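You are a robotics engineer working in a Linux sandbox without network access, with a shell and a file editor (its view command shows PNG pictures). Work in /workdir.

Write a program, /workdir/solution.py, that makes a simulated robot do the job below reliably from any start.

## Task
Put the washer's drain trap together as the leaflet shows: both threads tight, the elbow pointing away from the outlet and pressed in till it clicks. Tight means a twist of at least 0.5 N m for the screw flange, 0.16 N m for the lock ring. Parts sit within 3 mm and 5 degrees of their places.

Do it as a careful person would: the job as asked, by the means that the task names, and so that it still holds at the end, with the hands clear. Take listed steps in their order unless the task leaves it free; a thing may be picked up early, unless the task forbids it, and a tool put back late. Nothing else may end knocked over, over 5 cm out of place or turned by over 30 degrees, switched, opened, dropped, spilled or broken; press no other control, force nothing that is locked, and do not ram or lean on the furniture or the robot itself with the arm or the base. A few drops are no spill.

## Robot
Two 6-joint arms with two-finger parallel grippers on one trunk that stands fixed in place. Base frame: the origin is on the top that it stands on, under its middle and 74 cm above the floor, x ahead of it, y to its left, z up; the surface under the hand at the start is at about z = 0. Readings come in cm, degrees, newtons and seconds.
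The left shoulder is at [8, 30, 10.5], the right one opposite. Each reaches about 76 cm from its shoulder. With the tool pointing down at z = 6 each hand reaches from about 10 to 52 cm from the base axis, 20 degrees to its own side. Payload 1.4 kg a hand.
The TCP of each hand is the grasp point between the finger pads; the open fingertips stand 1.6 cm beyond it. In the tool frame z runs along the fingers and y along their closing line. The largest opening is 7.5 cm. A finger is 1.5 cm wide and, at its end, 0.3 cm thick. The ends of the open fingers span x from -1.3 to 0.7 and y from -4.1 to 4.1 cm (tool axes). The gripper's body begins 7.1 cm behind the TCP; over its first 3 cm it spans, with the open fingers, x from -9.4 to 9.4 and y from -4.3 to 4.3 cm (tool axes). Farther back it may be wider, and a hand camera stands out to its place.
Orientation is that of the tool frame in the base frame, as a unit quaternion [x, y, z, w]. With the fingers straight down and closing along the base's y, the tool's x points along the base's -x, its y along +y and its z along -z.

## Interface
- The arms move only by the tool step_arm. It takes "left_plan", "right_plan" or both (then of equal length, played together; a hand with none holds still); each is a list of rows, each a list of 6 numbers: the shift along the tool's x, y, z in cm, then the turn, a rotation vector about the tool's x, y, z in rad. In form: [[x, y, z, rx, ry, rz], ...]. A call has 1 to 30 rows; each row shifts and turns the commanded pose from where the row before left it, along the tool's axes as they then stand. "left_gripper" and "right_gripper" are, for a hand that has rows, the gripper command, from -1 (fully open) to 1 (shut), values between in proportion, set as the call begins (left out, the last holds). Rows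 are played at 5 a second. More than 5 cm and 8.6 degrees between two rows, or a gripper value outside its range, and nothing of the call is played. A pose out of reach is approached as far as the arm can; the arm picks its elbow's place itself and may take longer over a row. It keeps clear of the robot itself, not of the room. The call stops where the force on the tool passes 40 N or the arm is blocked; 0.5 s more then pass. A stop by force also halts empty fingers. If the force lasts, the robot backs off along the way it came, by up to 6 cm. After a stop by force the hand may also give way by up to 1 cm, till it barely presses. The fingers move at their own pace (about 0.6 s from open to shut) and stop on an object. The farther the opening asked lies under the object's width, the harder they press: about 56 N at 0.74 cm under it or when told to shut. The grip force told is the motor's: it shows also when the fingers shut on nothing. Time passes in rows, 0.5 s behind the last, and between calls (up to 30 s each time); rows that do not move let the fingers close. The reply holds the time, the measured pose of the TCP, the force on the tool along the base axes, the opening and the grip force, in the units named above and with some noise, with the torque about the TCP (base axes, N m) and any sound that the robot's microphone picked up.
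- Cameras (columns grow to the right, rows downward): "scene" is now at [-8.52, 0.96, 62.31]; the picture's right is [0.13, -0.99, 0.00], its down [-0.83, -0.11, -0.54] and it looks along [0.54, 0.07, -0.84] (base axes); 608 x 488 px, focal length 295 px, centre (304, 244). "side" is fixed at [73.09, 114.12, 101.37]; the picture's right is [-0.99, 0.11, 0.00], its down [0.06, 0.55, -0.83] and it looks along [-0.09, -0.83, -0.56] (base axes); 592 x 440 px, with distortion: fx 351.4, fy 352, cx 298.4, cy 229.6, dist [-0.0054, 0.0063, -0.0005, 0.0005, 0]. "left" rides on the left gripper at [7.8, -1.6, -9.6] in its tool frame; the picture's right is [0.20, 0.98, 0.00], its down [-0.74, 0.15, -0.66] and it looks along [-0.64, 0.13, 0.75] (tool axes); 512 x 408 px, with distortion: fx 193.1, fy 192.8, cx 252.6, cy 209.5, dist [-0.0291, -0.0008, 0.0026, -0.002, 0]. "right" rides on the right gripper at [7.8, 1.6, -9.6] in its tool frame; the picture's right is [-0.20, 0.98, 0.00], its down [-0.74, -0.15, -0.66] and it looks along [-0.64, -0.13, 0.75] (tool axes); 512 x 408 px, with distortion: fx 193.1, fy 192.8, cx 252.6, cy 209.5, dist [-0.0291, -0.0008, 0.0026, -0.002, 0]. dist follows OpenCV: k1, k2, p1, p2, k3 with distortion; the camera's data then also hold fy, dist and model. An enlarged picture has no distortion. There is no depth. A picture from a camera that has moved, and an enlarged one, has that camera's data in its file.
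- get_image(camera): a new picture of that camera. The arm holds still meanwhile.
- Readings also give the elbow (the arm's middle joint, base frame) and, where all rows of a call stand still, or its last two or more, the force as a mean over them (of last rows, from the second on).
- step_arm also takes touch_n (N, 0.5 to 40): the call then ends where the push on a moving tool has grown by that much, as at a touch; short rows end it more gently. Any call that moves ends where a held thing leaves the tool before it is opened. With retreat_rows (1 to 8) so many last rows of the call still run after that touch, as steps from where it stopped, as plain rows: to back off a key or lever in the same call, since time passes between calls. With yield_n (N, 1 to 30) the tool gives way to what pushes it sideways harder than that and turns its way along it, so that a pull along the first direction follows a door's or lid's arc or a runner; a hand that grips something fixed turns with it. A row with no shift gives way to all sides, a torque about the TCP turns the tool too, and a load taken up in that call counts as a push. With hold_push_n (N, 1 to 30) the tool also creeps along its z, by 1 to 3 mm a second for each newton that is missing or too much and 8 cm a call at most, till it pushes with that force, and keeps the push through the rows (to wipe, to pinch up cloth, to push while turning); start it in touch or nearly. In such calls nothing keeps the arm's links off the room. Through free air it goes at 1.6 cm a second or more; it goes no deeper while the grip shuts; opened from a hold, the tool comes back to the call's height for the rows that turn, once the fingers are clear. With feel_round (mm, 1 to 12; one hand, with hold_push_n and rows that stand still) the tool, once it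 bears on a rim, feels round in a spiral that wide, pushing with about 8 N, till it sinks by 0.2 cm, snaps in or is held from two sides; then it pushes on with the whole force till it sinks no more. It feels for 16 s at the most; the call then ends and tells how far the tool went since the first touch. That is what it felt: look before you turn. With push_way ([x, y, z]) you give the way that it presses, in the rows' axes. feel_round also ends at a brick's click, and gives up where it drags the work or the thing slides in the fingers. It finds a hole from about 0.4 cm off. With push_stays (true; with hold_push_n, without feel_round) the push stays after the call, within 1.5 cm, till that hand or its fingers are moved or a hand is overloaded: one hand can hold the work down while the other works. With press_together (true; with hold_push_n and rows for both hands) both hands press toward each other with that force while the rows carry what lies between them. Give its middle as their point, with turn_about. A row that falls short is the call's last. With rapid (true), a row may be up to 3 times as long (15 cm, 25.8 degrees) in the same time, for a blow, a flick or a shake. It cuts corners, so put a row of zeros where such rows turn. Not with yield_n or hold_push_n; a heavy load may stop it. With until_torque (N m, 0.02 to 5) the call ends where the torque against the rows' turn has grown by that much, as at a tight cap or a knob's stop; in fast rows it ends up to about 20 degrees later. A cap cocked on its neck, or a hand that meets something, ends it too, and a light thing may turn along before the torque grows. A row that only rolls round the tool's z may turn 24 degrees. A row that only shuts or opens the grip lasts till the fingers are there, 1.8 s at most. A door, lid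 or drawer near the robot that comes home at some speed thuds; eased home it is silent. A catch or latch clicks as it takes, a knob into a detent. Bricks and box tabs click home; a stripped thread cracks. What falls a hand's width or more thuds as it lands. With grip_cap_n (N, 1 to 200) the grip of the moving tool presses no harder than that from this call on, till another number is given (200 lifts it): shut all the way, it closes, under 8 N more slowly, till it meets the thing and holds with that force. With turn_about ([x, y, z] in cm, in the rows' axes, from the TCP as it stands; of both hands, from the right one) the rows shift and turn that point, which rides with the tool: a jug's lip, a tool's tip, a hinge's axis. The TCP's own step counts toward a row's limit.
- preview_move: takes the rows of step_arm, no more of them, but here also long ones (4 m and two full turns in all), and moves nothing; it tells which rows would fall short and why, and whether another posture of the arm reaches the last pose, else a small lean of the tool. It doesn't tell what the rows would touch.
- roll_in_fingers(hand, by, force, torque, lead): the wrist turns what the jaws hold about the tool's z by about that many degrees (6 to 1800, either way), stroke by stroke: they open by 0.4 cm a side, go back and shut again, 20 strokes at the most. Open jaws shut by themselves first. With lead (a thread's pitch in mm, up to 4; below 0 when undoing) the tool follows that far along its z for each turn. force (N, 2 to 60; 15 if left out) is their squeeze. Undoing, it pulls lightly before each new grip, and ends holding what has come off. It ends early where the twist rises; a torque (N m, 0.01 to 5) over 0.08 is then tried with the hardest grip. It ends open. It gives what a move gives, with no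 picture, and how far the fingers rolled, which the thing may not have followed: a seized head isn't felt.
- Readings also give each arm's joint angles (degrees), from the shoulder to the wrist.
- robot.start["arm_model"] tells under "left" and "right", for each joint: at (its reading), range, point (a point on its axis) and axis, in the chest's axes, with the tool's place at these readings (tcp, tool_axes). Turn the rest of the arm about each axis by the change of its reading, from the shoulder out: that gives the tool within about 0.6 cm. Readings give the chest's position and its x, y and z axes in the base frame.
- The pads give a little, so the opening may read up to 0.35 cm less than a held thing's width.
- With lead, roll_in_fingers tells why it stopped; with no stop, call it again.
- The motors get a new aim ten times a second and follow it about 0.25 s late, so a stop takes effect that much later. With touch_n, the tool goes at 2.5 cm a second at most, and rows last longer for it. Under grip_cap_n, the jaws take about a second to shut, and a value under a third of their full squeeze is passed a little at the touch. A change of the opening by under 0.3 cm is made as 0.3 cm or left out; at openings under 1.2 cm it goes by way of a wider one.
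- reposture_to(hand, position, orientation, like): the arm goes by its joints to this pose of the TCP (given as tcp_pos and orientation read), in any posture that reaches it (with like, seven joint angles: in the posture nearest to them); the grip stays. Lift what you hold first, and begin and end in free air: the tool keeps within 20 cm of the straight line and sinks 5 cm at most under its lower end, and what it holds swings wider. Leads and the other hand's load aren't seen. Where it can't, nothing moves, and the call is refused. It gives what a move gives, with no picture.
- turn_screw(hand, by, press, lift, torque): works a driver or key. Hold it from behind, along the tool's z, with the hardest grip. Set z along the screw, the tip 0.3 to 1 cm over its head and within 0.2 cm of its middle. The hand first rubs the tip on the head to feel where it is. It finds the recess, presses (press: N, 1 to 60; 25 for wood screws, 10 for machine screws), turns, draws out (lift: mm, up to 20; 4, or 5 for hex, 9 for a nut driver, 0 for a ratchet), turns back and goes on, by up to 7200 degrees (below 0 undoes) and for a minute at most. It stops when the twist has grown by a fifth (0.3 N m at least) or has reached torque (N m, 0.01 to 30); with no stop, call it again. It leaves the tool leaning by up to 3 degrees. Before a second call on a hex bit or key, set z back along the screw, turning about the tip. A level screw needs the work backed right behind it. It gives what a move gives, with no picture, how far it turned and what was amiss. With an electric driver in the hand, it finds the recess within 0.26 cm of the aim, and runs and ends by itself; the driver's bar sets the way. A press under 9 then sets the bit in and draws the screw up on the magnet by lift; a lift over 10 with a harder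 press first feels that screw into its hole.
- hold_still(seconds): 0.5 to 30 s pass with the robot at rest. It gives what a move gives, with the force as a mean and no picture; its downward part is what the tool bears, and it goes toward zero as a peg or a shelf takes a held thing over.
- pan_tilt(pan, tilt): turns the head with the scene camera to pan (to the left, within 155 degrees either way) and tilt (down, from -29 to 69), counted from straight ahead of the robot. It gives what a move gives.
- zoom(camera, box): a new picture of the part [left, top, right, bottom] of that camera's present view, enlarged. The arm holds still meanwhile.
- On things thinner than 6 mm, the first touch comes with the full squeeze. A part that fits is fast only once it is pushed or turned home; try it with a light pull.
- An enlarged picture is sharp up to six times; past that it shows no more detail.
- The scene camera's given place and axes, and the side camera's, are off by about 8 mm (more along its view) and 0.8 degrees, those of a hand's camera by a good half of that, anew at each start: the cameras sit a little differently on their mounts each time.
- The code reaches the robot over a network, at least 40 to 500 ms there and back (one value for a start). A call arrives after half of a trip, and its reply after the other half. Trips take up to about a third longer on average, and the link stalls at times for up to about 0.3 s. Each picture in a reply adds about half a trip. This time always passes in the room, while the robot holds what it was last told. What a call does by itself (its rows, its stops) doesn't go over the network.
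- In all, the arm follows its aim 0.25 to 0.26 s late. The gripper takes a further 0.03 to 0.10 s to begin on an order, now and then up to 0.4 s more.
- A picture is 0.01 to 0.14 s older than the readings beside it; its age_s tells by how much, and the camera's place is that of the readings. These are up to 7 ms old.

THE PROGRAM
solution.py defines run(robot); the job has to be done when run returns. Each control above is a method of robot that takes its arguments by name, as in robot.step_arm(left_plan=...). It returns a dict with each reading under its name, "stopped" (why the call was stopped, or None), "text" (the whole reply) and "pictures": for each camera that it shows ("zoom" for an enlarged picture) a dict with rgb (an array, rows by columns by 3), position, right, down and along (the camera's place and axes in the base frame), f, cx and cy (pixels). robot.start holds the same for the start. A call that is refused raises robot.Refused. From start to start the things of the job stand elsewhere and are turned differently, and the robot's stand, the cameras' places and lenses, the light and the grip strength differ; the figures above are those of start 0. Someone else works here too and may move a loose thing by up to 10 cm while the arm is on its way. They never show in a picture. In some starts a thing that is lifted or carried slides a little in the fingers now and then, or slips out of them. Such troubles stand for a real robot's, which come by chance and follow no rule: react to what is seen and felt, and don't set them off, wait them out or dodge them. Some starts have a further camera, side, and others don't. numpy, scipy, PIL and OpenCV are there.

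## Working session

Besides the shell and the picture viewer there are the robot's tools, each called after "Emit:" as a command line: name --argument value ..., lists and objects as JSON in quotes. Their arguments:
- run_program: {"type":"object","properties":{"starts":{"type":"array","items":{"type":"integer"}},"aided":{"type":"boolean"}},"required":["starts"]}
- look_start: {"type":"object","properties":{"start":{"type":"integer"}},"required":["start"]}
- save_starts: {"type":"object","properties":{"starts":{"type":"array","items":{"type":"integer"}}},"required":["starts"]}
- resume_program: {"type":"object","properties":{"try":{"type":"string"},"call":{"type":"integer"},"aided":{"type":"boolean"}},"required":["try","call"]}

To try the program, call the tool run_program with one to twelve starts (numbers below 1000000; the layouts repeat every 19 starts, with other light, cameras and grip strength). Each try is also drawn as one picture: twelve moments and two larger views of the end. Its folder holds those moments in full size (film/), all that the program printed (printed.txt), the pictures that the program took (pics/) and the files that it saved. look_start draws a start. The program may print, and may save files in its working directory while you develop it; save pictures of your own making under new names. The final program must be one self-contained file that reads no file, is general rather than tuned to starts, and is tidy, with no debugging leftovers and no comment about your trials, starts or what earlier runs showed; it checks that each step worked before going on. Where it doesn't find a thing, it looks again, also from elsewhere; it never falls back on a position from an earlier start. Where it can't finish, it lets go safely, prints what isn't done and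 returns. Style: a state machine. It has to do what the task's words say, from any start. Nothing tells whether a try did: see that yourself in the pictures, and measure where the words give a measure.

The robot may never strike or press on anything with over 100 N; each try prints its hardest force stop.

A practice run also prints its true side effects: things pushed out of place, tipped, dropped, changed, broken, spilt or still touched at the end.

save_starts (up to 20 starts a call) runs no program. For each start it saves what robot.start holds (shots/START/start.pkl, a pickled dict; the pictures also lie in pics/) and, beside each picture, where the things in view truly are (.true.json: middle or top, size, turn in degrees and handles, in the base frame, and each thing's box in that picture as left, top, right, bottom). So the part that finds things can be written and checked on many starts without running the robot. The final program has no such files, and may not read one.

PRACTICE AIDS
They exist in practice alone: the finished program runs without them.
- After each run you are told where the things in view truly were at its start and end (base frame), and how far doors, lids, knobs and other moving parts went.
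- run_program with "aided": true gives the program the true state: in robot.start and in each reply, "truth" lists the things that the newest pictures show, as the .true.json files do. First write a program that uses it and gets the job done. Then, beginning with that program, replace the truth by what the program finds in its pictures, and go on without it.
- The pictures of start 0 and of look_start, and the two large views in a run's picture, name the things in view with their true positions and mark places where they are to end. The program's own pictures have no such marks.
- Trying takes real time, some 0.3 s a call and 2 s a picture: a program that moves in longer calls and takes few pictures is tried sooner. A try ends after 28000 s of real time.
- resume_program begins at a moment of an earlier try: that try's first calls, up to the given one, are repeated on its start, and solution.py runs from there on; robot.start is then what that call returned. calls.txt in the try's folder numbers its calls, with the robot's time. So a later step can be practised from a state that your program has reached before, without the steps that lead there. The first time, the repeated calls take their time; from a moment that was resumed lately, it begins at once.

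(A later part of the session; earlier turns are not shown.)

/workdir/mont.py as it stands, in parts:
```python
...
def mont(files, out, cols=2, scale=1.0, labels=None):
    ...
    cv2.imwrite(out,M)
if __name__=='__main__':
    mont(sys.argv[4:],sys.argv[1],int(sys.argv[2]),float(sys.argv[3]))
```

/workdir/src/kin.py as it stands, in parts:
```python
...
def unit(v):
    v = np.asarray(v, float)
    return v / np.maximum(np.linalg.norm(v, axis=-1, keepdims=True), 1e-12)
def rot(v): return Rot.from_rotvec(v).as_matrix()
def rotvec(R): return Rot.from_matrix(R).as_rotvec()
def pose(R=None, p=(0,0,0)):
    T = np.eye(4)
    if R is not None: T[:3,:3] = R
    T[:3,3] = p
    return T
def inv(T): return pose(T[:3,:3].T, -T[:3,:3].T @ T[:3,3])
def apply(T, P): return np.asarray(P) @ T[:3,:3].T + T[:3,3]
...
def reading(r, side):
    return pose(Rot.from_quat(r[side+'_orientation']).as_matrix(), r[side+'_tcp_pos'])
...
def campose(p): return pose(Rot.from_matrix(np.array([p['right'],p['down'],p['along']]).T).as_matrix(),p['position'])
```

View /workdir/tmp/a.png

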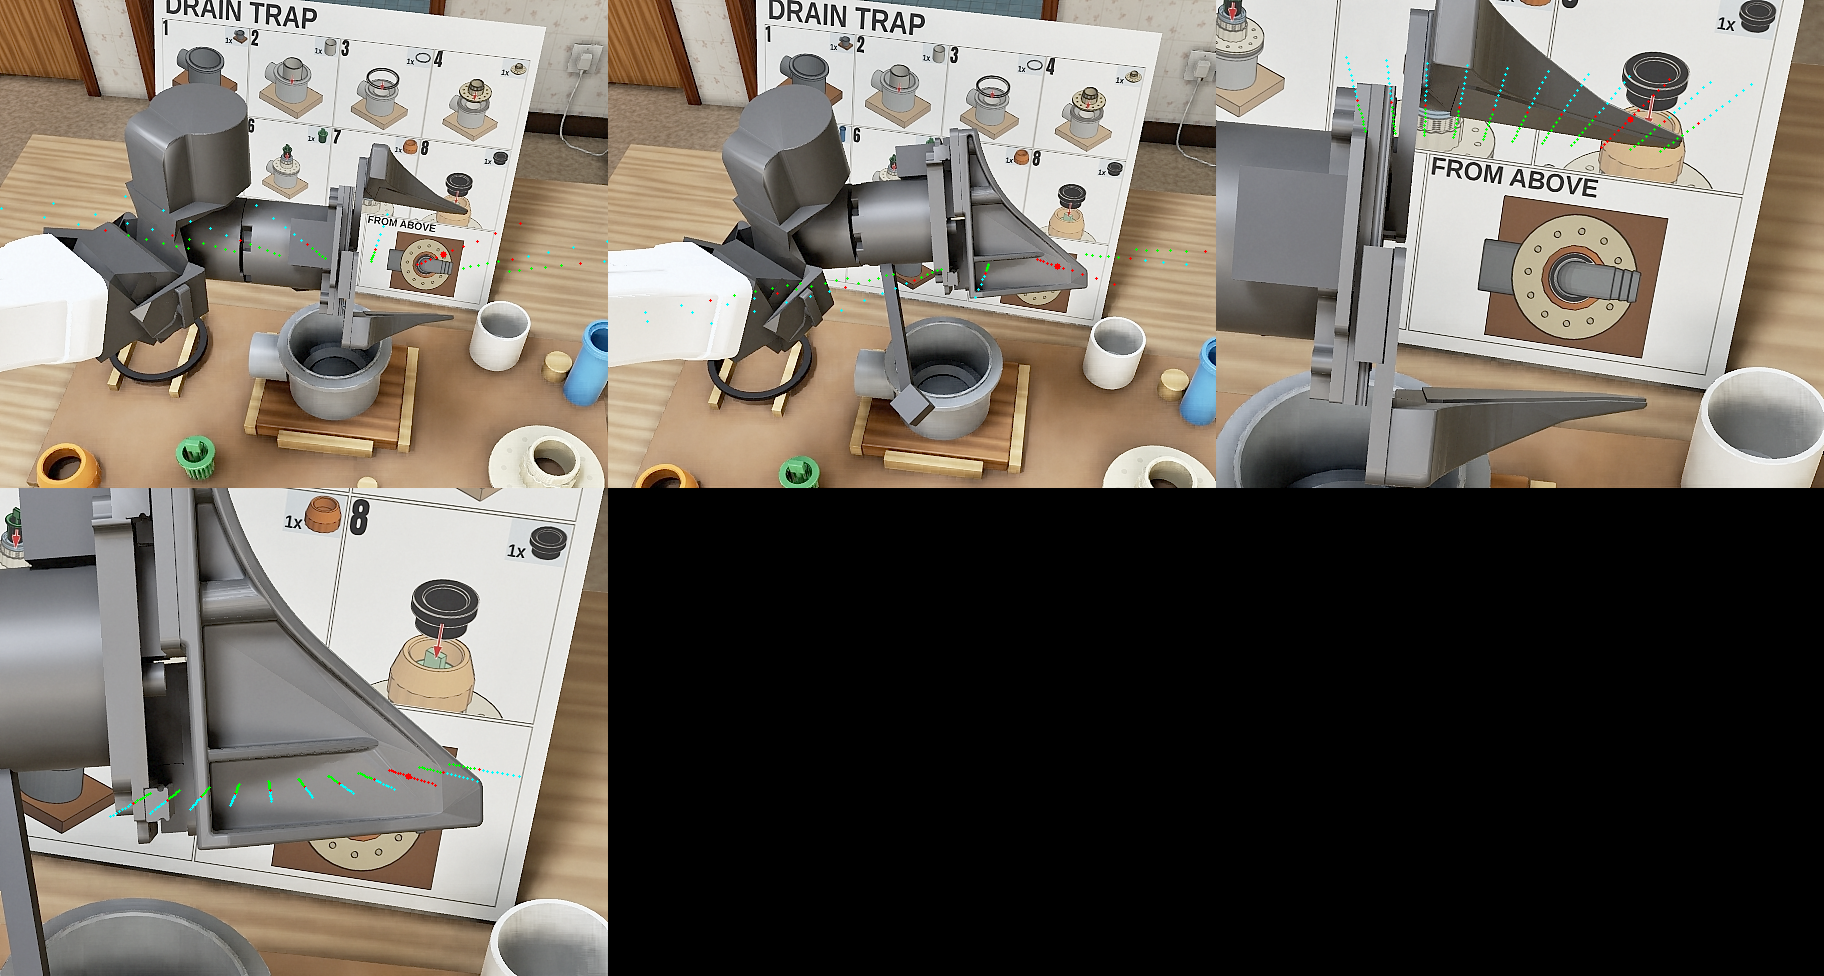

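```bash
cd /workdir
cat > tmp/bp.py <<'EOF'
import sys,json; sys.path[:0]=['/workdir/src']
from kin import *
def bp(n,pts,z):
    p=json.load(open(f'runs/001_start0/pics/{n:03d}_zoom.json')); C=campose(p)
    d=np.c_[(np.array(pts)-[p['cx'],p['cy']])/p['f'],np.ones(len(pts))]@C[:3,:3].T
    P=C[:3,3]+d*((z-C[2,3])/d[:,2])[:,None]
    print(n,z,(P[:,:2]-[36.5,7]).round(2).tolist())
bp(8,[(147,398),(394,426),(394,450),(144,421)],2.9); bp(8,[(390,468),(486,455),(61,405)],.9)
bp(8,[(486,182),(512,184),(489,437),(460,434)],2.9); bp(8,[(58,386),(88,390),(118,143),(143,145)],2.9); bp(8,[(91,381),(456,424),(481,178)],2.9)
bp(9,[(82,387),(113,390),(214,113),(187,110),(283,409),(315,413),(401,131),(373,129)],2.1); bp(9,[(87,404),(82,88)],.9)
bp(8,[(295,170)],10.1);bp(11,[(544,89),(566,89)],2.6);bp(12,[(334,248),(372,248)],2.9)
EOF
python3 tmp/bp.py
```

```text
8 2.9 [[-6.74, 4.92], [-6.81, -4.95], [-7.92, -5.06], [-7.83, 4.85]]
8 0.9 [[-7.53, -4.95], [-6.43, -8.73], [-6.24, 8.72]]
8 2.9 [[6.14, -7.66], [6.17, -8.78], [-6.85, -8.7], [-6.85, -7.56]]
8 2.9 [[-6.63, 8.54], [-6.66, 7.31], [6.31, 8.49], [6.33, 7.38]]
8 2.9 [[-6.22, 7.28], [-6.41, -7.37], [6.33, -7.43]]
9 2.1 [[-2.71, 24.73], [-2.7, 23.66], [10.13, 23.78], [10.15, 24.81], [-2.75, 17.78], [-2.77, 16.67], [10.13, 16.76], [10.09, 17.8]]
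9 0.9 [[-2.55, 24.95], [11.85, 29.68]]
8 10.1 [[-0.39, -0.21]]
11 2.6 [[-12.0, -4.91], [-11.87, -5.91]]
12 2.9 [[6.31, -24.35], [6.5, -25.79]]
```

```bash
cd /workdir/src; cat > vis.py <<'EOF'
import cv2
from kin import *

class Lathe:
    """profile: (r, z, marked) round the section, material on the left."""
    def __init__(s, profile, place=None):
        s.p = np.array(profile, float); s.place = np.eye(4) if place is None else place; s.back = inv(s.place)
        s.a = s.p[:, :2]; s.b = np.roll(s.a, -1, 0)
        d = unit(s.b - s.a); s.n = np.c_[d[:, 1], -d[:, 0]]
    def edges(s, eye, dense=1.):
        e = apply(s.back, eye); out = []
        m = s.p[:, 2] > 0
        if m.any():
            k = int(64*dense); f = (np.arange(k) + .5) * 2*np.pi / k; rad = np.c_[np.cos(f), np.sin(f), np.zeros(k)]; up = np.array([0, 0, 1.])
            n = unit(s.n + np.roll(s.n, 1, 0))[m]; a = s.a[m]
            out.append(((a[:, :1, None]*rad + a[:, 1:, None]*up).reshape(-1, 3), np.tile(np.cross(up, rad), (len(a), 1)),
                        (n[:, :1, None]*rad + n[:, 1:, None]*up).reshape(-1, 3), np.repeat(2*np.pi*a[:, 0]/k*s.p[m, 2], k)))
        L = np.linalg.norm(s.b - s.a, axis=1)
        m = (s.n[:, 0] > .3) & (L > .12)
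        if m.any():
            k = int(8*dense); t = (np.arange(k) + .5)/k
            a = (s.a[m, None] + t[:, None]*(s.b - s.a)[m, None]).reshape(-1, 2); n = np.repeat(s.n[m], k, 0); w = np.repeat(L[m]/k, k)
            c = (a[:, 0] - n[:, 1]*(e[2] - a[:, 1])/n[:, 0]) / max(np.hypot(e[0], e[1]), 1e-6)
            for sg in (1, -1):
                f = np.arctan2(e[1], e[0]) + sg*np.arccos(np.clip(c, -1, 1)); rad = np.c_[np.cos(f), np.sin(f)]
                out.append((np.c_[a[:, :1]*rad, a[:, 1]], np.c_[-n[:, 1:]*rad, n[:, 0]], np.c_[n[:, :1]*rad, n[:, 1]], w*(np.abs(c) < 1)))
        P, D, N, W = (np.concatenate(x) for x in zip(*out)); R = s.place[:3, :3]
        return apply(s.place, P), D @ R.T, N @ R.T, W
    def hits(s, eye, P):
        """share of the way from the eye to P at which the ray first meets the body"""
        e = apply(s.back, eye); d = apply(s.back, P) - e
        r0, z0, r1, z1 = s.a[:, 0], s.a[:, 1], s.b[:, 0], s.b[:, 1]
        z1 = np.where(np.abs(z1 - z0) < 1e-3, z0 + 1e-3, z1); k = (r1 - r0)/(z1 - z0); re = r0 + k*(e[2] - z0)
        kd = d[:, 2:]*k
        A = (d[:, :2]**2).sum(1)[:, None] - kd**2; B = (d[:, :2] @ e[:2])[:, None] - re*kd; C = e[:2] @ e[:2] - re**2
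        disc = B*B - A*C; root = np.sqrt(np.maximum(disc, 0)); A = np.where(np.abs(A) < 1e-12, 1e-12, A); best = np.full(len(P), np.inf)
        for t in ((-B - root)/A, (-B + root)/A):
            u = (e[2] + t*d[:, 2:] - z0)/(z1 - z0)
            best = np.minimum(best, np.where((disc > 0) & (u >= 0) & (u <= 1) & (t > 0), t, np.inf).min(1))
        return best

class Block:
    def __init__(s, lo, hi, marked=1.):
        s.lo, s.hi = np.minimum(lo, hi).astype(float), np.maximum(lo, hi).astype(float); s.marked = marked
    def edges(s, eye, dense=1.):
        c, h = (s.lo + s.hi)/2, (s.hi - s.lo)/2; k = int(20*dense); t = ((np.arange(k) + .5)/k*2 - 1)*.94; I = np.eye(3); out = []
        for along, n in [(0, (0, 1, 1)), (0, (0, -1, 1)), (1, (1, 0, 1)), (1, (-1, 0, 1))]:
            n = np.array(n, float)
            out.append((c + n*h + t[:, None]*I[along]*h, np.tile(I[along], (k, 1)), np.tile(unit(n), (k, 1)), np.full(k, s.marked*2*h[along]/k)))
        return tuple(np.concatenate(x) for x in zip(*out))
    def hits(s, eye, P):
        d = P - eye; d = np.where(np.abs(d) < 1e-9, 1e-9, d); a, b = (s.lo - eye)/d, (s.hi - eye)/d
        near, far = np.minimum(a, b).max(1), np.maximum(a, b).min(1)
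        return np.where((near < far) & (near > 0), near, np.inf)

class Bend:
    """quarter of a round tube about centre, from direction u to direction v"""
    def __init__(s, centre, u, v, radius, r):
        s.c, s.u, s.v, s.radius, s.r = np.array(centre, float), np.array(u, float), np.array(v, float), radius, r
    def spine(s, k):
        f = (np.arange(k) + .5)/k*np.pi/2; c, n = np.cos(f)[:, None], np.sin(f)[:, None]
        return s.c + s.radius*(c*s.u + n*s.v), c*s.v - n*s.u
    def edges(s, eye, dense=1.):
        k = int(14*dense); C, D = s.spine(k); v = eye - C; v -= D*(v*D).sum(1)[:, None]
        c = np.minimum(s.r/np.linalg.norm(v, axis=1), 1)[:, None]; v = unit(v)
        N = np.concatenate([c*v + sg*np.sqrt(1 - c*c)*np.cross(D, v) for sg in (1, -1)]); C = np.tile(C, (2, 1))
        w = np.maximum(s.radius + s.r*(N*unit(C - s.c)).sum(1), 0)*np.pi/2/k
        return C + s.r*N, np.tile(D, (2, 1)), N, w
    def hits(s, eye, P):
        C = s.spine(10)[0] - eye; d = P - eye; A = (d*d).sum(1)[:, None]; B = d @ C.T
        disc = B*B - A*((C*C).sum(1) - s.r**2)
        return np.where((disc > 0) & (B > 0), (B - np.sqrt(np.maximum(disc, 0)))/A, np.inf).min(1)

class Shape:
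    def __init__(s, *solids): s.solids = solids
    def edges(s, eye, dense=1.): return [np.concatenate(x) for x in zip(*(b.edges(eye, dense) for b in s.solids))]
    def hits(s, eye, P): return np.min([b.hits(eye, P) for b in s.solids], 0)

class View:
    def __init__(s, pic):
        s.rgb = np.asarray(pic['rgb']); s.f = float(pic['f']); s.c = np.array([pic['cx'], pic['cy']], float) - .5; s.given = campose(pic)
        s.size = np.array(s.rgb.shape[1::-1]); s.smooth = cv2.GaussianBlur(s.rgb.astype(np.float32), (0, 0), .9); s.mask = None
    def px(s, P): return P[..., :2]/np.maximum(P[..., 2:], 1e-3)*s.f + s.c
    def inside(s, uv, rim=3):
        ok = ((uv > rim) & (uv < s.size - 1 - rim)).all(-1)
        if s.mask is not None:
            i = np.clip(uv, 0, s.size - 1).round().astype(int); ok &= ~s.mask[i[..., 1], i[..., 0]]
        return ok

def outline(view, shape, T, others=(), dense=1.):
    """visible edge points of a shape at pose T in the camera frame"""
    eye = inv(T)[:3, 3]; P, D, N, W = shape.edges(eye, dense)
    Pc = apply(T, P); uv = view.px(Pc)
    i = np.flatnonzero((W > 0) & (Pc[:, 2] > 2) & view.inside(uv))
    Q = P[i] + .03*N[i]; seen = shape.hits(eye, Q) > 1
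    for other, To in others:
        M = inv(To) @ T; seen &= other.hits(inv(To)[:3, 3], apply(M, Q)) > 1
    i = i[seen]; Pc = Pc[i]
    t = (view.px(Pc + .01*D[i] @ T[:3, :3].T) - uv[i])*100; L = np.linalg.norm(t, axis=1)
    n = unit(np.c_[t[:, 1], -t[:, 0]])
    return dict(i=i, P=P[i], uv=uv[i], n=n, w=W[i]*L)

def edge_peaks(view, uv, n, reach, keep=4):
    """offsets along n and strengths of the clearest edges near each point"""
    s = np.arange(-reach - 2, reach + 2.5, 1.); t = np.c_[-n[:, 1], n[:, 0]]; prof = 0
    for a in (-1.5, 0, 1.5):
        xy = ((uv + a*t)[:, None] + s[:, None]*n[:, None]).astype(np.float32)
        prof = prof + cv2.remap(view.smooth, xy[..., 0], xy[..., 1], cv2.INTER_LINEAR, borderMode=cv2.BORDER_REPLICATE)/3
    g = np.sqrt((((prof[:, 2:] - prof[:, :-2])/2)**2).mean(2)); g = g/np.sqrt((prof[:, 1:-1].mean(2) + 25)/125)
    a, b, c = g[:, :-2], g[:, 1:-1], g[:, 2:]
    off = s[2:-2] + .5*(a - c)/np.minimum(a - 2*b + c, -1e-6)
    st = np.where((b > a) & (b >= c), b*b/(b*b + 4.5**2), 0)
    j = np.argsort(-st, 1)[:, :keep]
    return np.clip(np.take_along_axis(off, j, 1), -reach - 1, reach + 1), np.take_along_axis(st, j, 1)

def match(off, st, r, sigma):
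    """soft choice among the peaks: residual and weight"""
    d = off - r[:, None]; k = st*np.exp(-.5*(d/sigma)**2); j = k.argmax(1)[:, None]
    return np.take_along_axis(d, j, 1)[:, 0], np.take_along_axis(k, j, 1)[:, 0]

def nudge(T, x, pivot):
    R = rot(x[3:]); return pose(R, pivot + x[:3] - R @ pivot) @ T

def refine(view, shape, T, others=(), sigmas=(4, 2.5, 1.5, 1.), prior=(2., .1), dense=1., T0=None, pivot=np.zeros(3)):
    T0 = T if T0 is None else T0
    Wp = np.diag(1/np.repeat(prior, 3)**2)
    for sigma in sigmas:
        o = outline(view, shape, T, others, dense)
        if len(o['i']) < 12: return T, 0., np.zeros((6, 6))
        off, st = edge_peaks(view, o['uv'], o['n'], int(2.5*sigma + 1)); w0 = np.minimum(o['w'], 8)/8
        for _ in range(4):
            Pc = apply(T, o['P']); c = apply(T, pivot); r = ((view.px(Pc) - o['uv'])*o['n']).sum(1)
            e, k = match(off, st, r, sigma)
            G = np.c_[o['n'], -(o['n']*Pc[:, :2]).sum(1)/Pc[:, 2]]*(view.f/Pc[:, 2:]); J = np.c_[G, np.cross(Pc - c, G)]
            w = w0*k/sigma**2; H = J.T @ (J*w[:, None])
            e0 = np.r_[apply(T0, pivot) - c, rotvec(T0[:3, :3] @ T[:3, :3].T)]
            T = nudge(T, np.linalg.solve(H + Wp, J.T @ (w*e) + Wp @ e0), c)
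    return T, float((w0*k).sum()/w0.sum()), H

def edge_maps(view, scale):
    im = cv2.resize(view.smooth, None, fx=scale, fy=scale, interpolation=cv2.INTER_AREA)
    gx, gy = cv2.Sobel(im, -1, 1, 0, scale=1/8), cv2.Sobel(im, -1, 0, 1, scale=1/8); light = (im.mean(2) + 25)/125
    xx, yy, xy = (gx*gx).mean(2)/light, (gy*gy).mean(2)/light, (gx*gy).mean(2)/light; maps = []
    for a in np.arange(12)*np.pi/12:
        c, s = np.cos(a), np.sin(a)
        maps.append(((xx - yy)*(c*c - s*s) + 4*xy*c*s)/(xx + yy + 6.**2))
    maps = np.array(maps, np.float32); maps = np.where(maps > 0, maps, .3*maps)
    if view.mask is not None: maps *= ~(cv2.resize(view.mask.astype(np.uint8), maps.shape[:0:-1]) > 0)
    return maps

def slide(maps, uv, n, w, reach):
    """mean edge response for each shift of the points by up to reach"""
    pad = np.pad(maps, ((0, 0), (reach, reach), (reach, reach))); S = np.zeros((2*reach + 1,)*2, np.float32)
    k = (np.arctan2(n[:, 1], n[:, 0])/np.pi*12).round().astype(int) % 12; uv = uv.round().astype(int)
    ok = ((uv >= 0) & (uv < maps.shape[:0:-1])).all(1)
    for (u, v), j, wi in zip(uv[ok], k[ok], w[ok]): S += wi*pad[j, v:v + 2*reach + 1, u:u + 2*reach + 1]
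    return S/w.sum()

def draw(view, items, scale=1, gamma=1.):
    im = cv2.cvtColor(view.rgb, cv2.COLOR_RGB2BGR); im = (255*(im/255.)**gamma).astype(np.uint8); im = cv2.resize(im, None, fx=scale, fy=scale, interpolation=cv2.INTER_CUBIC)
    for k, (sh, T) in enumerate(items):
        o = outline(view, sh, T, items[:k] + items[k+1:], 1.5)
        for u in o['uv']: cv2.circle(im, tuple((((u + .5)*scale - .5)*16).round().astype(int)), 10, (255, 0, 255), -1, cv2.LINE_AA, 4)
    return im
EOF
cat > models.py <<'EOF'
from vis import *
import json, os
D0 = dict(bw=7.45, bd=6.5, bz=2.9, r0=7.55, r1=8.75, rl=6.5, rz=2.9, f0=6.55, f1=7.75, fl=5., g0=3.0, g1=4.0, gl=6.5, gz=2.1,
  pR=4.8, pr=4.5, pF=5.7, pz0=9.1, pz1=9.8, pl=4.8, pt=10.1, oR=2.5, orr=2.2, oz=6.0, oL=8.7, fz=3.3, s0=3.1, s1=3.8, sz=3.6, sz1=4.4,
  ex=-12., ey=-5., er=1.0, ez=2.6, kx=6.5, ky=-24.5, kr=1.5, kz=2.9, bx0=-15.5, bx1=11.5, by=30.)
D = dict(D0)
if os.path.exists('/workdir/src/dims.json'): D.update(json.load(open('/workdir/src/dims.json')))
def peg(x, y, r, z): return Lathe([(0, .9, 0), (r, .9, 0), (r, z, 1), (0, z, 0)], pose(None, (x, y, 0)))
def pot(d):
    return [Lathe([(0, d['bz'], 0), (d['pR'], d['bz'], .5), (d['pR'], d['pz0'], 0), (d['pF'], d['pz0'], 1), (d['pF'], d['pz1'], 1), (d['pl'], d['pz1'], 0), (d['pl'], d['pt'], 1), (d['pr'], d['pt'], 1), (d['pr'], d['fz'], 0), (0, d['fz'], 0)]),
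            Lathe([(d['oR'], 4.5, 0), (d['oR'], d['oL'], 1), (d['orr'], d['oL'], 1), (d['orr'], 4.5, 0)], pose(rot([-np.pi/2, 0, 0]), (0, 0, d['oz'])))]
def station(d):
    S = pot(d) + [Block((d['bx0'], -d['by'], 0), (d['bx1'], d['by'], .9), .5), Block((-d['bd'], -d['bw'], .9), (d['bd'], d['bw'], d['bz']), .5)]
    for g in (1, -1):
        S += [Block((-d['rl'], g*d['r0'], .9), (d['rl'], g*d['r1'], d['rz'])), Block((g*d['f0'], -d['fl'], .9), (g*d['f1'], d['fl'], d['rz'])),
              Block((3.5 - d['gl'], 21 + g*d['g0'], .9), (3.5 + d['gl'], 21 + g*d['g1'], d['gz']))]
    return Shape(*S, peg(d['ex'], d['ey'], d['er'], d['ez']), peg(d['kx'], d['ky'], d['kr'], d['kz']))
EOF
cd ..; cat > tmp/s1.py <<'EOF'
import sys,pickle,glob,time; sys.path[:0]=['/workdir/src','/workdir']
from models import *; from mont import mont
def fingermask(v):
    # crude: dark things in the lower half
    m=np.zeros(v.rgb.shape[:2],bool); return m
def locate(v,sh,T):
    sc=.5; maps=edge_maps(v,sc); c=[]
    for a in np.radians(np.arange(-6,6.1,2)):
        Ta=pose(rot([0,0,a]))@T; o=outline(v,sh,Ta,dense=.7)
        S=slide(maps,(o['uv']+.5)*sc-.5,o['n'],np.minimum(o['w'],8),16)
        j=np.unravel_index(S.argmax(),S.shape); d=(np.array(j[::-1])-16)/sc
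        m=unit(apply(Ta,[0,0,6])); m2=unit(np.r_[m[:2]/m[2]+d/v.f,1])
        c.append((S.max(),pose(rot(np.cross(m,m2)))@Ta))
    c.sort(key=lambda x:-x[0])
    return max((refine(v,sh,x[1],sigmas=(4,3,2,1.5,1,1)) for x in c[:3]),key=lambda r:r[1])
if __name__=='__main__':
  sh=station(D); out={}
  for s,P in ((0,(36.5,7,0)),(4,(36.5,-8,0)),(11,(36.5,-3,0))):
    log=pickle.load(open(f'runs/004_start{s}/log.pkl','rb')); ims=[]; out[s]=[]
    for l in log:
        if l[0]!='shot': continue
        v=View(l[5]); W=pose(None,P); t=time.time()
        T,q,H=locate(v,sh,inv(v.given)@W)
        C=W@inv(T); tool=reading(l[4],l[2]); E=C@inv(v.given)
        print(s,l[2],'%.2f'%q,'dTCP',(apply(E,tool[:3,3])-tool[:3,3]).round(2),'drot',np.degrees(rotvec(E[:3,:3])).round(1),'tool',np.degrees(tool[:3,:3].T@rotvec(E[:3,:3])).round(1)) if s==0 or len(ims)%3==0 else 0
        ims.append(draw(v,[(sh,T)])); out[s].append((l[2],T,q,H))
    if s==0: mont(ims[:4]+ims[14:16],'tmp/a.png',3)
  pickle.dump(out,open('tmp/st.pkl','wb')); print(time.time()-t)
EOF
python3 tmp/s1.py
```

```text
0 left 0.45 dTCP [ 0.01  1.1  -0.98] drot [ 1.   1.7 -0.8] tool [1.6 1.3 0.4]
0 left 0.55 dTCP [-0.62  0.02  0.4 ] drot [ 0.5  0.4 -2. ] tool [-0.8  1.1  1.6]
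0 left 0.59 dTCP [-0.2   0.62 -0.29] drot [ 2.4  1.5 -2.1] tool [0.2 1.5 3.1]
0 left 0.54 dTCP [-0.07  1.44  0.1 ] drot [2.3 1.5 0.6] tool [ 2.4  1.4 -0.5]
0 left 0.62 dTCP [ 0.54  1.37 -0.2 ] drot [ 2.4 -0.1 -2.8] tool [1.3 1.  3.2]
0 left 0.61 dTCP [ 0.18  0.73 -0.14] drot [ 3.4  0.2 -2.8] tool [-1.   0.6  4.2]
0 left 0.59 dTCP [-0.02  0.34  0.31] drot [3.9 0.8 1. ] tool [-2.   3.2  1.6]
0 left 0.62 dTCP [-0.1   0.34  0.42] drot [ 1.8  2.5 -1. ] tool [-0.8  2.8  1.5]
0 left 0.41 dTCP [-0.61  0.3  -1.13] drot [2.6 0.1 4.8] tool [-3.2  3.9 -2.1]
0 left 0.67 dTCP [-0.96  0.24 -0.31] drot [ 2.4 -0.5 -2.8] tool [-0.5  0.4  3.7]
0 left 0.59 dTCP [-0.38  1.14 -0.24] drot [ 1.6 -0.1  0.1] tool [-1.1  1.1  0.4]
0 left 0.58 dTCP [-0.73  0.73 -0.28] drot [ 2.2  0.8 -3. ] tool [0.1 1.5 3.4]
0 left 0.55 dTCP [-0.88  1.32 -0.8 ] drot [0.4 1.5 0.4] tool [ 1.2  0.7 -0.8]
0 left 0.63 dTCP [ 0.09  1.13 -0.13] drot [ 2.8  0.2 -2.1] tool [-0.5  1.3  3.2]
0 right 0.59 dTCP [-0.11  0.59  0.26] drot [-1.1 -0.   0.5] tool [-0.1  0.6 -1.1]
0 right 0.62 dTCP [0.3  0.48 0.62] drot [-1.  -1.3  1.9] tool [ 0.5 -0.9 -2.3]
0 right 0.64 dTCP [-0.16  0.58  0.43] drot [-0.3 -1.4  0.1] tool [ 1.   0.9 -0.5]
0 right 0.60 dTCP [-0.27  0.15  0.23] drot [-2.1 -1.   2. ] tool [ 0.3 -0.1 -3.1]
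0 right 0.59 dTCP [0.05 0.02 0.36] drot [-1.9 -0.6  0.4] tool [ 1.3 -0.3 -1.5]
0 right 0.59 dTCP [-1.22  1.46 -1.37] drot [ 0.9 -4.6 -2.1] tool [ 5.1  0.5 -0.1]
0 right 0.58 dTCP [-0.2  -0.06  0.29] drot [-1.6 -1.7  2.1] tool [ 0.6 -0.1 -3.1]
0 right 0.63 dTCP [ 0.26 -0.16  0.18] drot [-1.  -1.5  0.8] tool [ 0.8 -0.1 -1.8]
0 right 0.63 dTCP [0.26 0.04 0.08] drot [-0.9 -2.3  0.3] tool [ 1.8 -0.5 -1.7]
0 right 0.63 dTCP [-0.17  0.18  0.32] drot [-0.4 -0.7  1.1] tool [ 0.1  0.1 -1.4]
0 right 0.63 dTCP [0.05 0.98 0.4 ] drot [ 0.3 -0.3  2.3] tool [ 0.3 -1.  -2. ]
0 right 0.58 dTCP [0.05 0.14 0.73] drot [-2.  -1.3  1.9] tool [ 0.7  0.1 -3. ]
0 right 0.64 dTCP [-0.1   0.15  0.35] drot [-1.8 -1.3 -0. ] tool [ 1.8  0.1 -1.3]
0 right 0.56 dTCP [-0.58  0.25  0.01] drot [-0.5 -0.8  1.7] tool [ 0.5 -0.8 -1.7]
4 left 0.63 dTCP [ 0.37 -0.55 -0.69] drot [-0.2 -1.4  1.5] tool [-1.8  0.2 -1. ]
4 left 0.62 dTCP [ 1.04 -0.52 -0.04] drot [ 0.6 -0.7  0.5] tool [-1.  -0.3  0.2]
4 left 0.65 dTCP [ 1.48 -0.17 -0.26] drot [ 0.5 -1.1  0.9] tool [-0.8 -1.3 -0.1]
4 left 0.62 dTCP [ 1.03 -1.    0.38] drot [ 1.3 -0.1  1.1] tool [-1.6  0.5 -0.5]
4 left 0.69 dTCP [-0.09 -0.65 -0.79] drot [-0.   0.2  1.8] tool [ 0.2  1.  -1.5]
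4 right 0.62 dTCP [ 0.07 -0.79  0.12] drot [-2.9 -1.3  2.4] tool [ 1.2  0.9 -3.7]
4 right 0.64 dTCP [-0.51 -0.72 -0.42] drot [-2.6 -2.4  2.9] tool [ 2.8  0.2 -3.6]
4 right 0.62 dTCP [-0.91  0.64 -0.7 ] drot [-4.9 -0.6  2.1] tool [ 0.5 -1.5 -5.2]
4 right 0.62 dTCP [ 0.47 -0.64  0.17] drot [-2.1 -2.9  1.3] tool [ 2.1  1.  -3. ]
4 right 0.60 dTCP [-0.44 -0.29 -0.26] drot [-3.7 -1.7  2.5] tool [ 1.7 -0.2 -4.4]
11 left 0.63 dTCP [-1.39 -0.59 -0.05] drot [-1.3 -2.8  1.5] tool [-2.8 -1.3 -1.5]
11 left 0.64 dTCP [-0.82 -0.33  1.19] drot [0.9 0.7 2.1] tool [-1.9  0.4 -1.5]
11 left 0.61 dTCP [-0.64  0.21  0.1 ] drot [-1.2 -1.3  1. ] tool [-1.9  0.1 -0.9]
11 left 0.62 dTCP [-0.99  0.06  0.11] drot [-0.2 -0.6  1.5] tool [-1.3  0.5 -0.8]
11 left 0.69 dTCP [-0.43 -0.77  0.71] drot [-0.2 -1.4  1.7] tool [ 0.  -2.  -0.9]
11 right 0.51 dTCP [ 0.34 -0.15 -0.34] drot [ 2.   6.1 -2.3] tool [2.3 3.6 5.4]
11 right 0.56 dTCP [ 0.83 -1.84 -0.84] drot [-3.8  3.9 -2.1] tool [ 0.4  5.8 -0.1]
11 right 0.58 dTCP [ 0.55 -1.03 -1.68] drot [-2.   4.5 -1.6] tool [4.2 2.9 1.2]
11 right 0.54 dTCP [ 0.07 -1.76 -1.47] drot [-2.6  4.6 -3.2] tool [-3.2  3.8  3.7]
11 right 0.51 dTCP [-0.15 -1.14 -1.64] drot [-1.7  4.4 -2.8] tool [-2.8  4.4  1.7]
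0.3138902187347412
```

View /workdir/tmp/a.png

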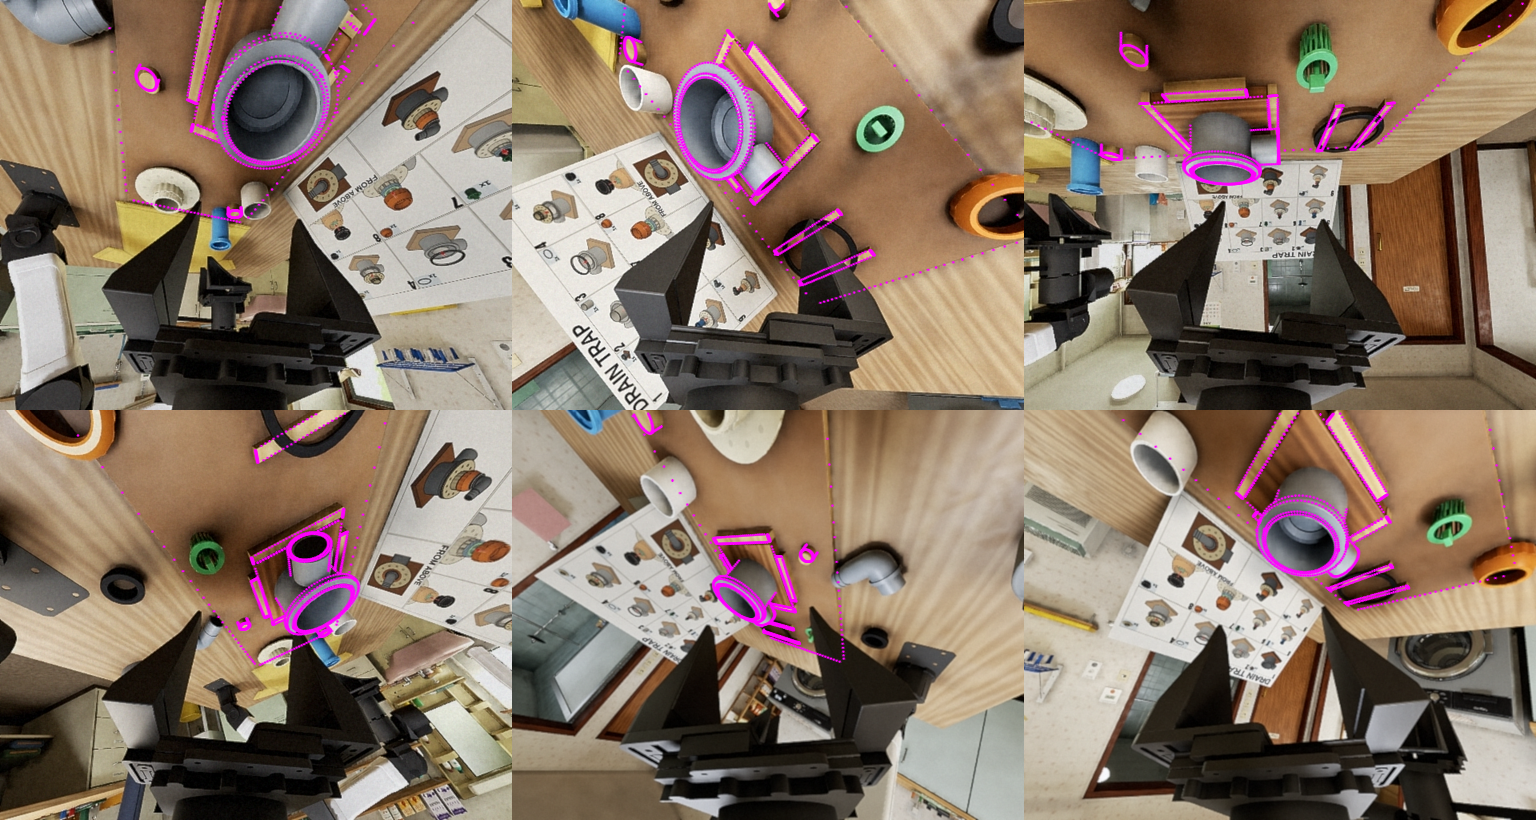

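```bash
cd /workdir; cat > tmp/f1.py <<'EOF'
import sys,pickle,glob,time; sys.path[:0]=['/workdir/src','/workdir']
from models import *; from mont import mont
log=pickle.load(open('runs/005_start0/log.pkl','rb'))
sh=[l for l in log if l[0]=='shot' and l[1]!='scene']
ims=[]
for k in (0,1,3,9,11,13):
    l=sh[k]; v=View(l[5]); w=l[4][l[1]+'_gripper_width']; M=inv(v.given)@reading(l[4],l[1])
    im=draw(v,[],1,.55)
    for g in (1,-1):
        pts=np.array([(.7,0,-5.7),(.7,0,1.6),(-.35,0,1.6),(-5.5,0,-3.8),(-9.4,0,-5.7)])+[0,g*w/2,0]
        cv2.polylines(im,[v.px(apply(M,pts)).round().astype(np.int32)],True,(0,255,0),1)
    ims.append(im); print(l[1],w,inv(M).round(4).tolist() if k in(0,3) else '')
mont(ims,'tmp/a.png',3)
EOF
python3 tmp/f1.py
```

```text
left 7.5 [[0.2031, -0.7394, -0.6419, 7.8664], [0.9792, 0.153, 0.1337, -1.729], [-0.0007, -0.6556, 0.7551, -9.6239], [0.0, 0.0, 0.0, 1.0]]
left 7.5 
right 7.5 [[-0.201, -0.7386, -0.6435, 7.8139], [0.9796, -0.1523, -0.1312, 1.5659], [-0.0011, -0.6568, 0.7541, -9.6352], [0.0, 0.0, 0.0, 1.0]]
left 2.6 
right 2.6 
left 0.81 
```

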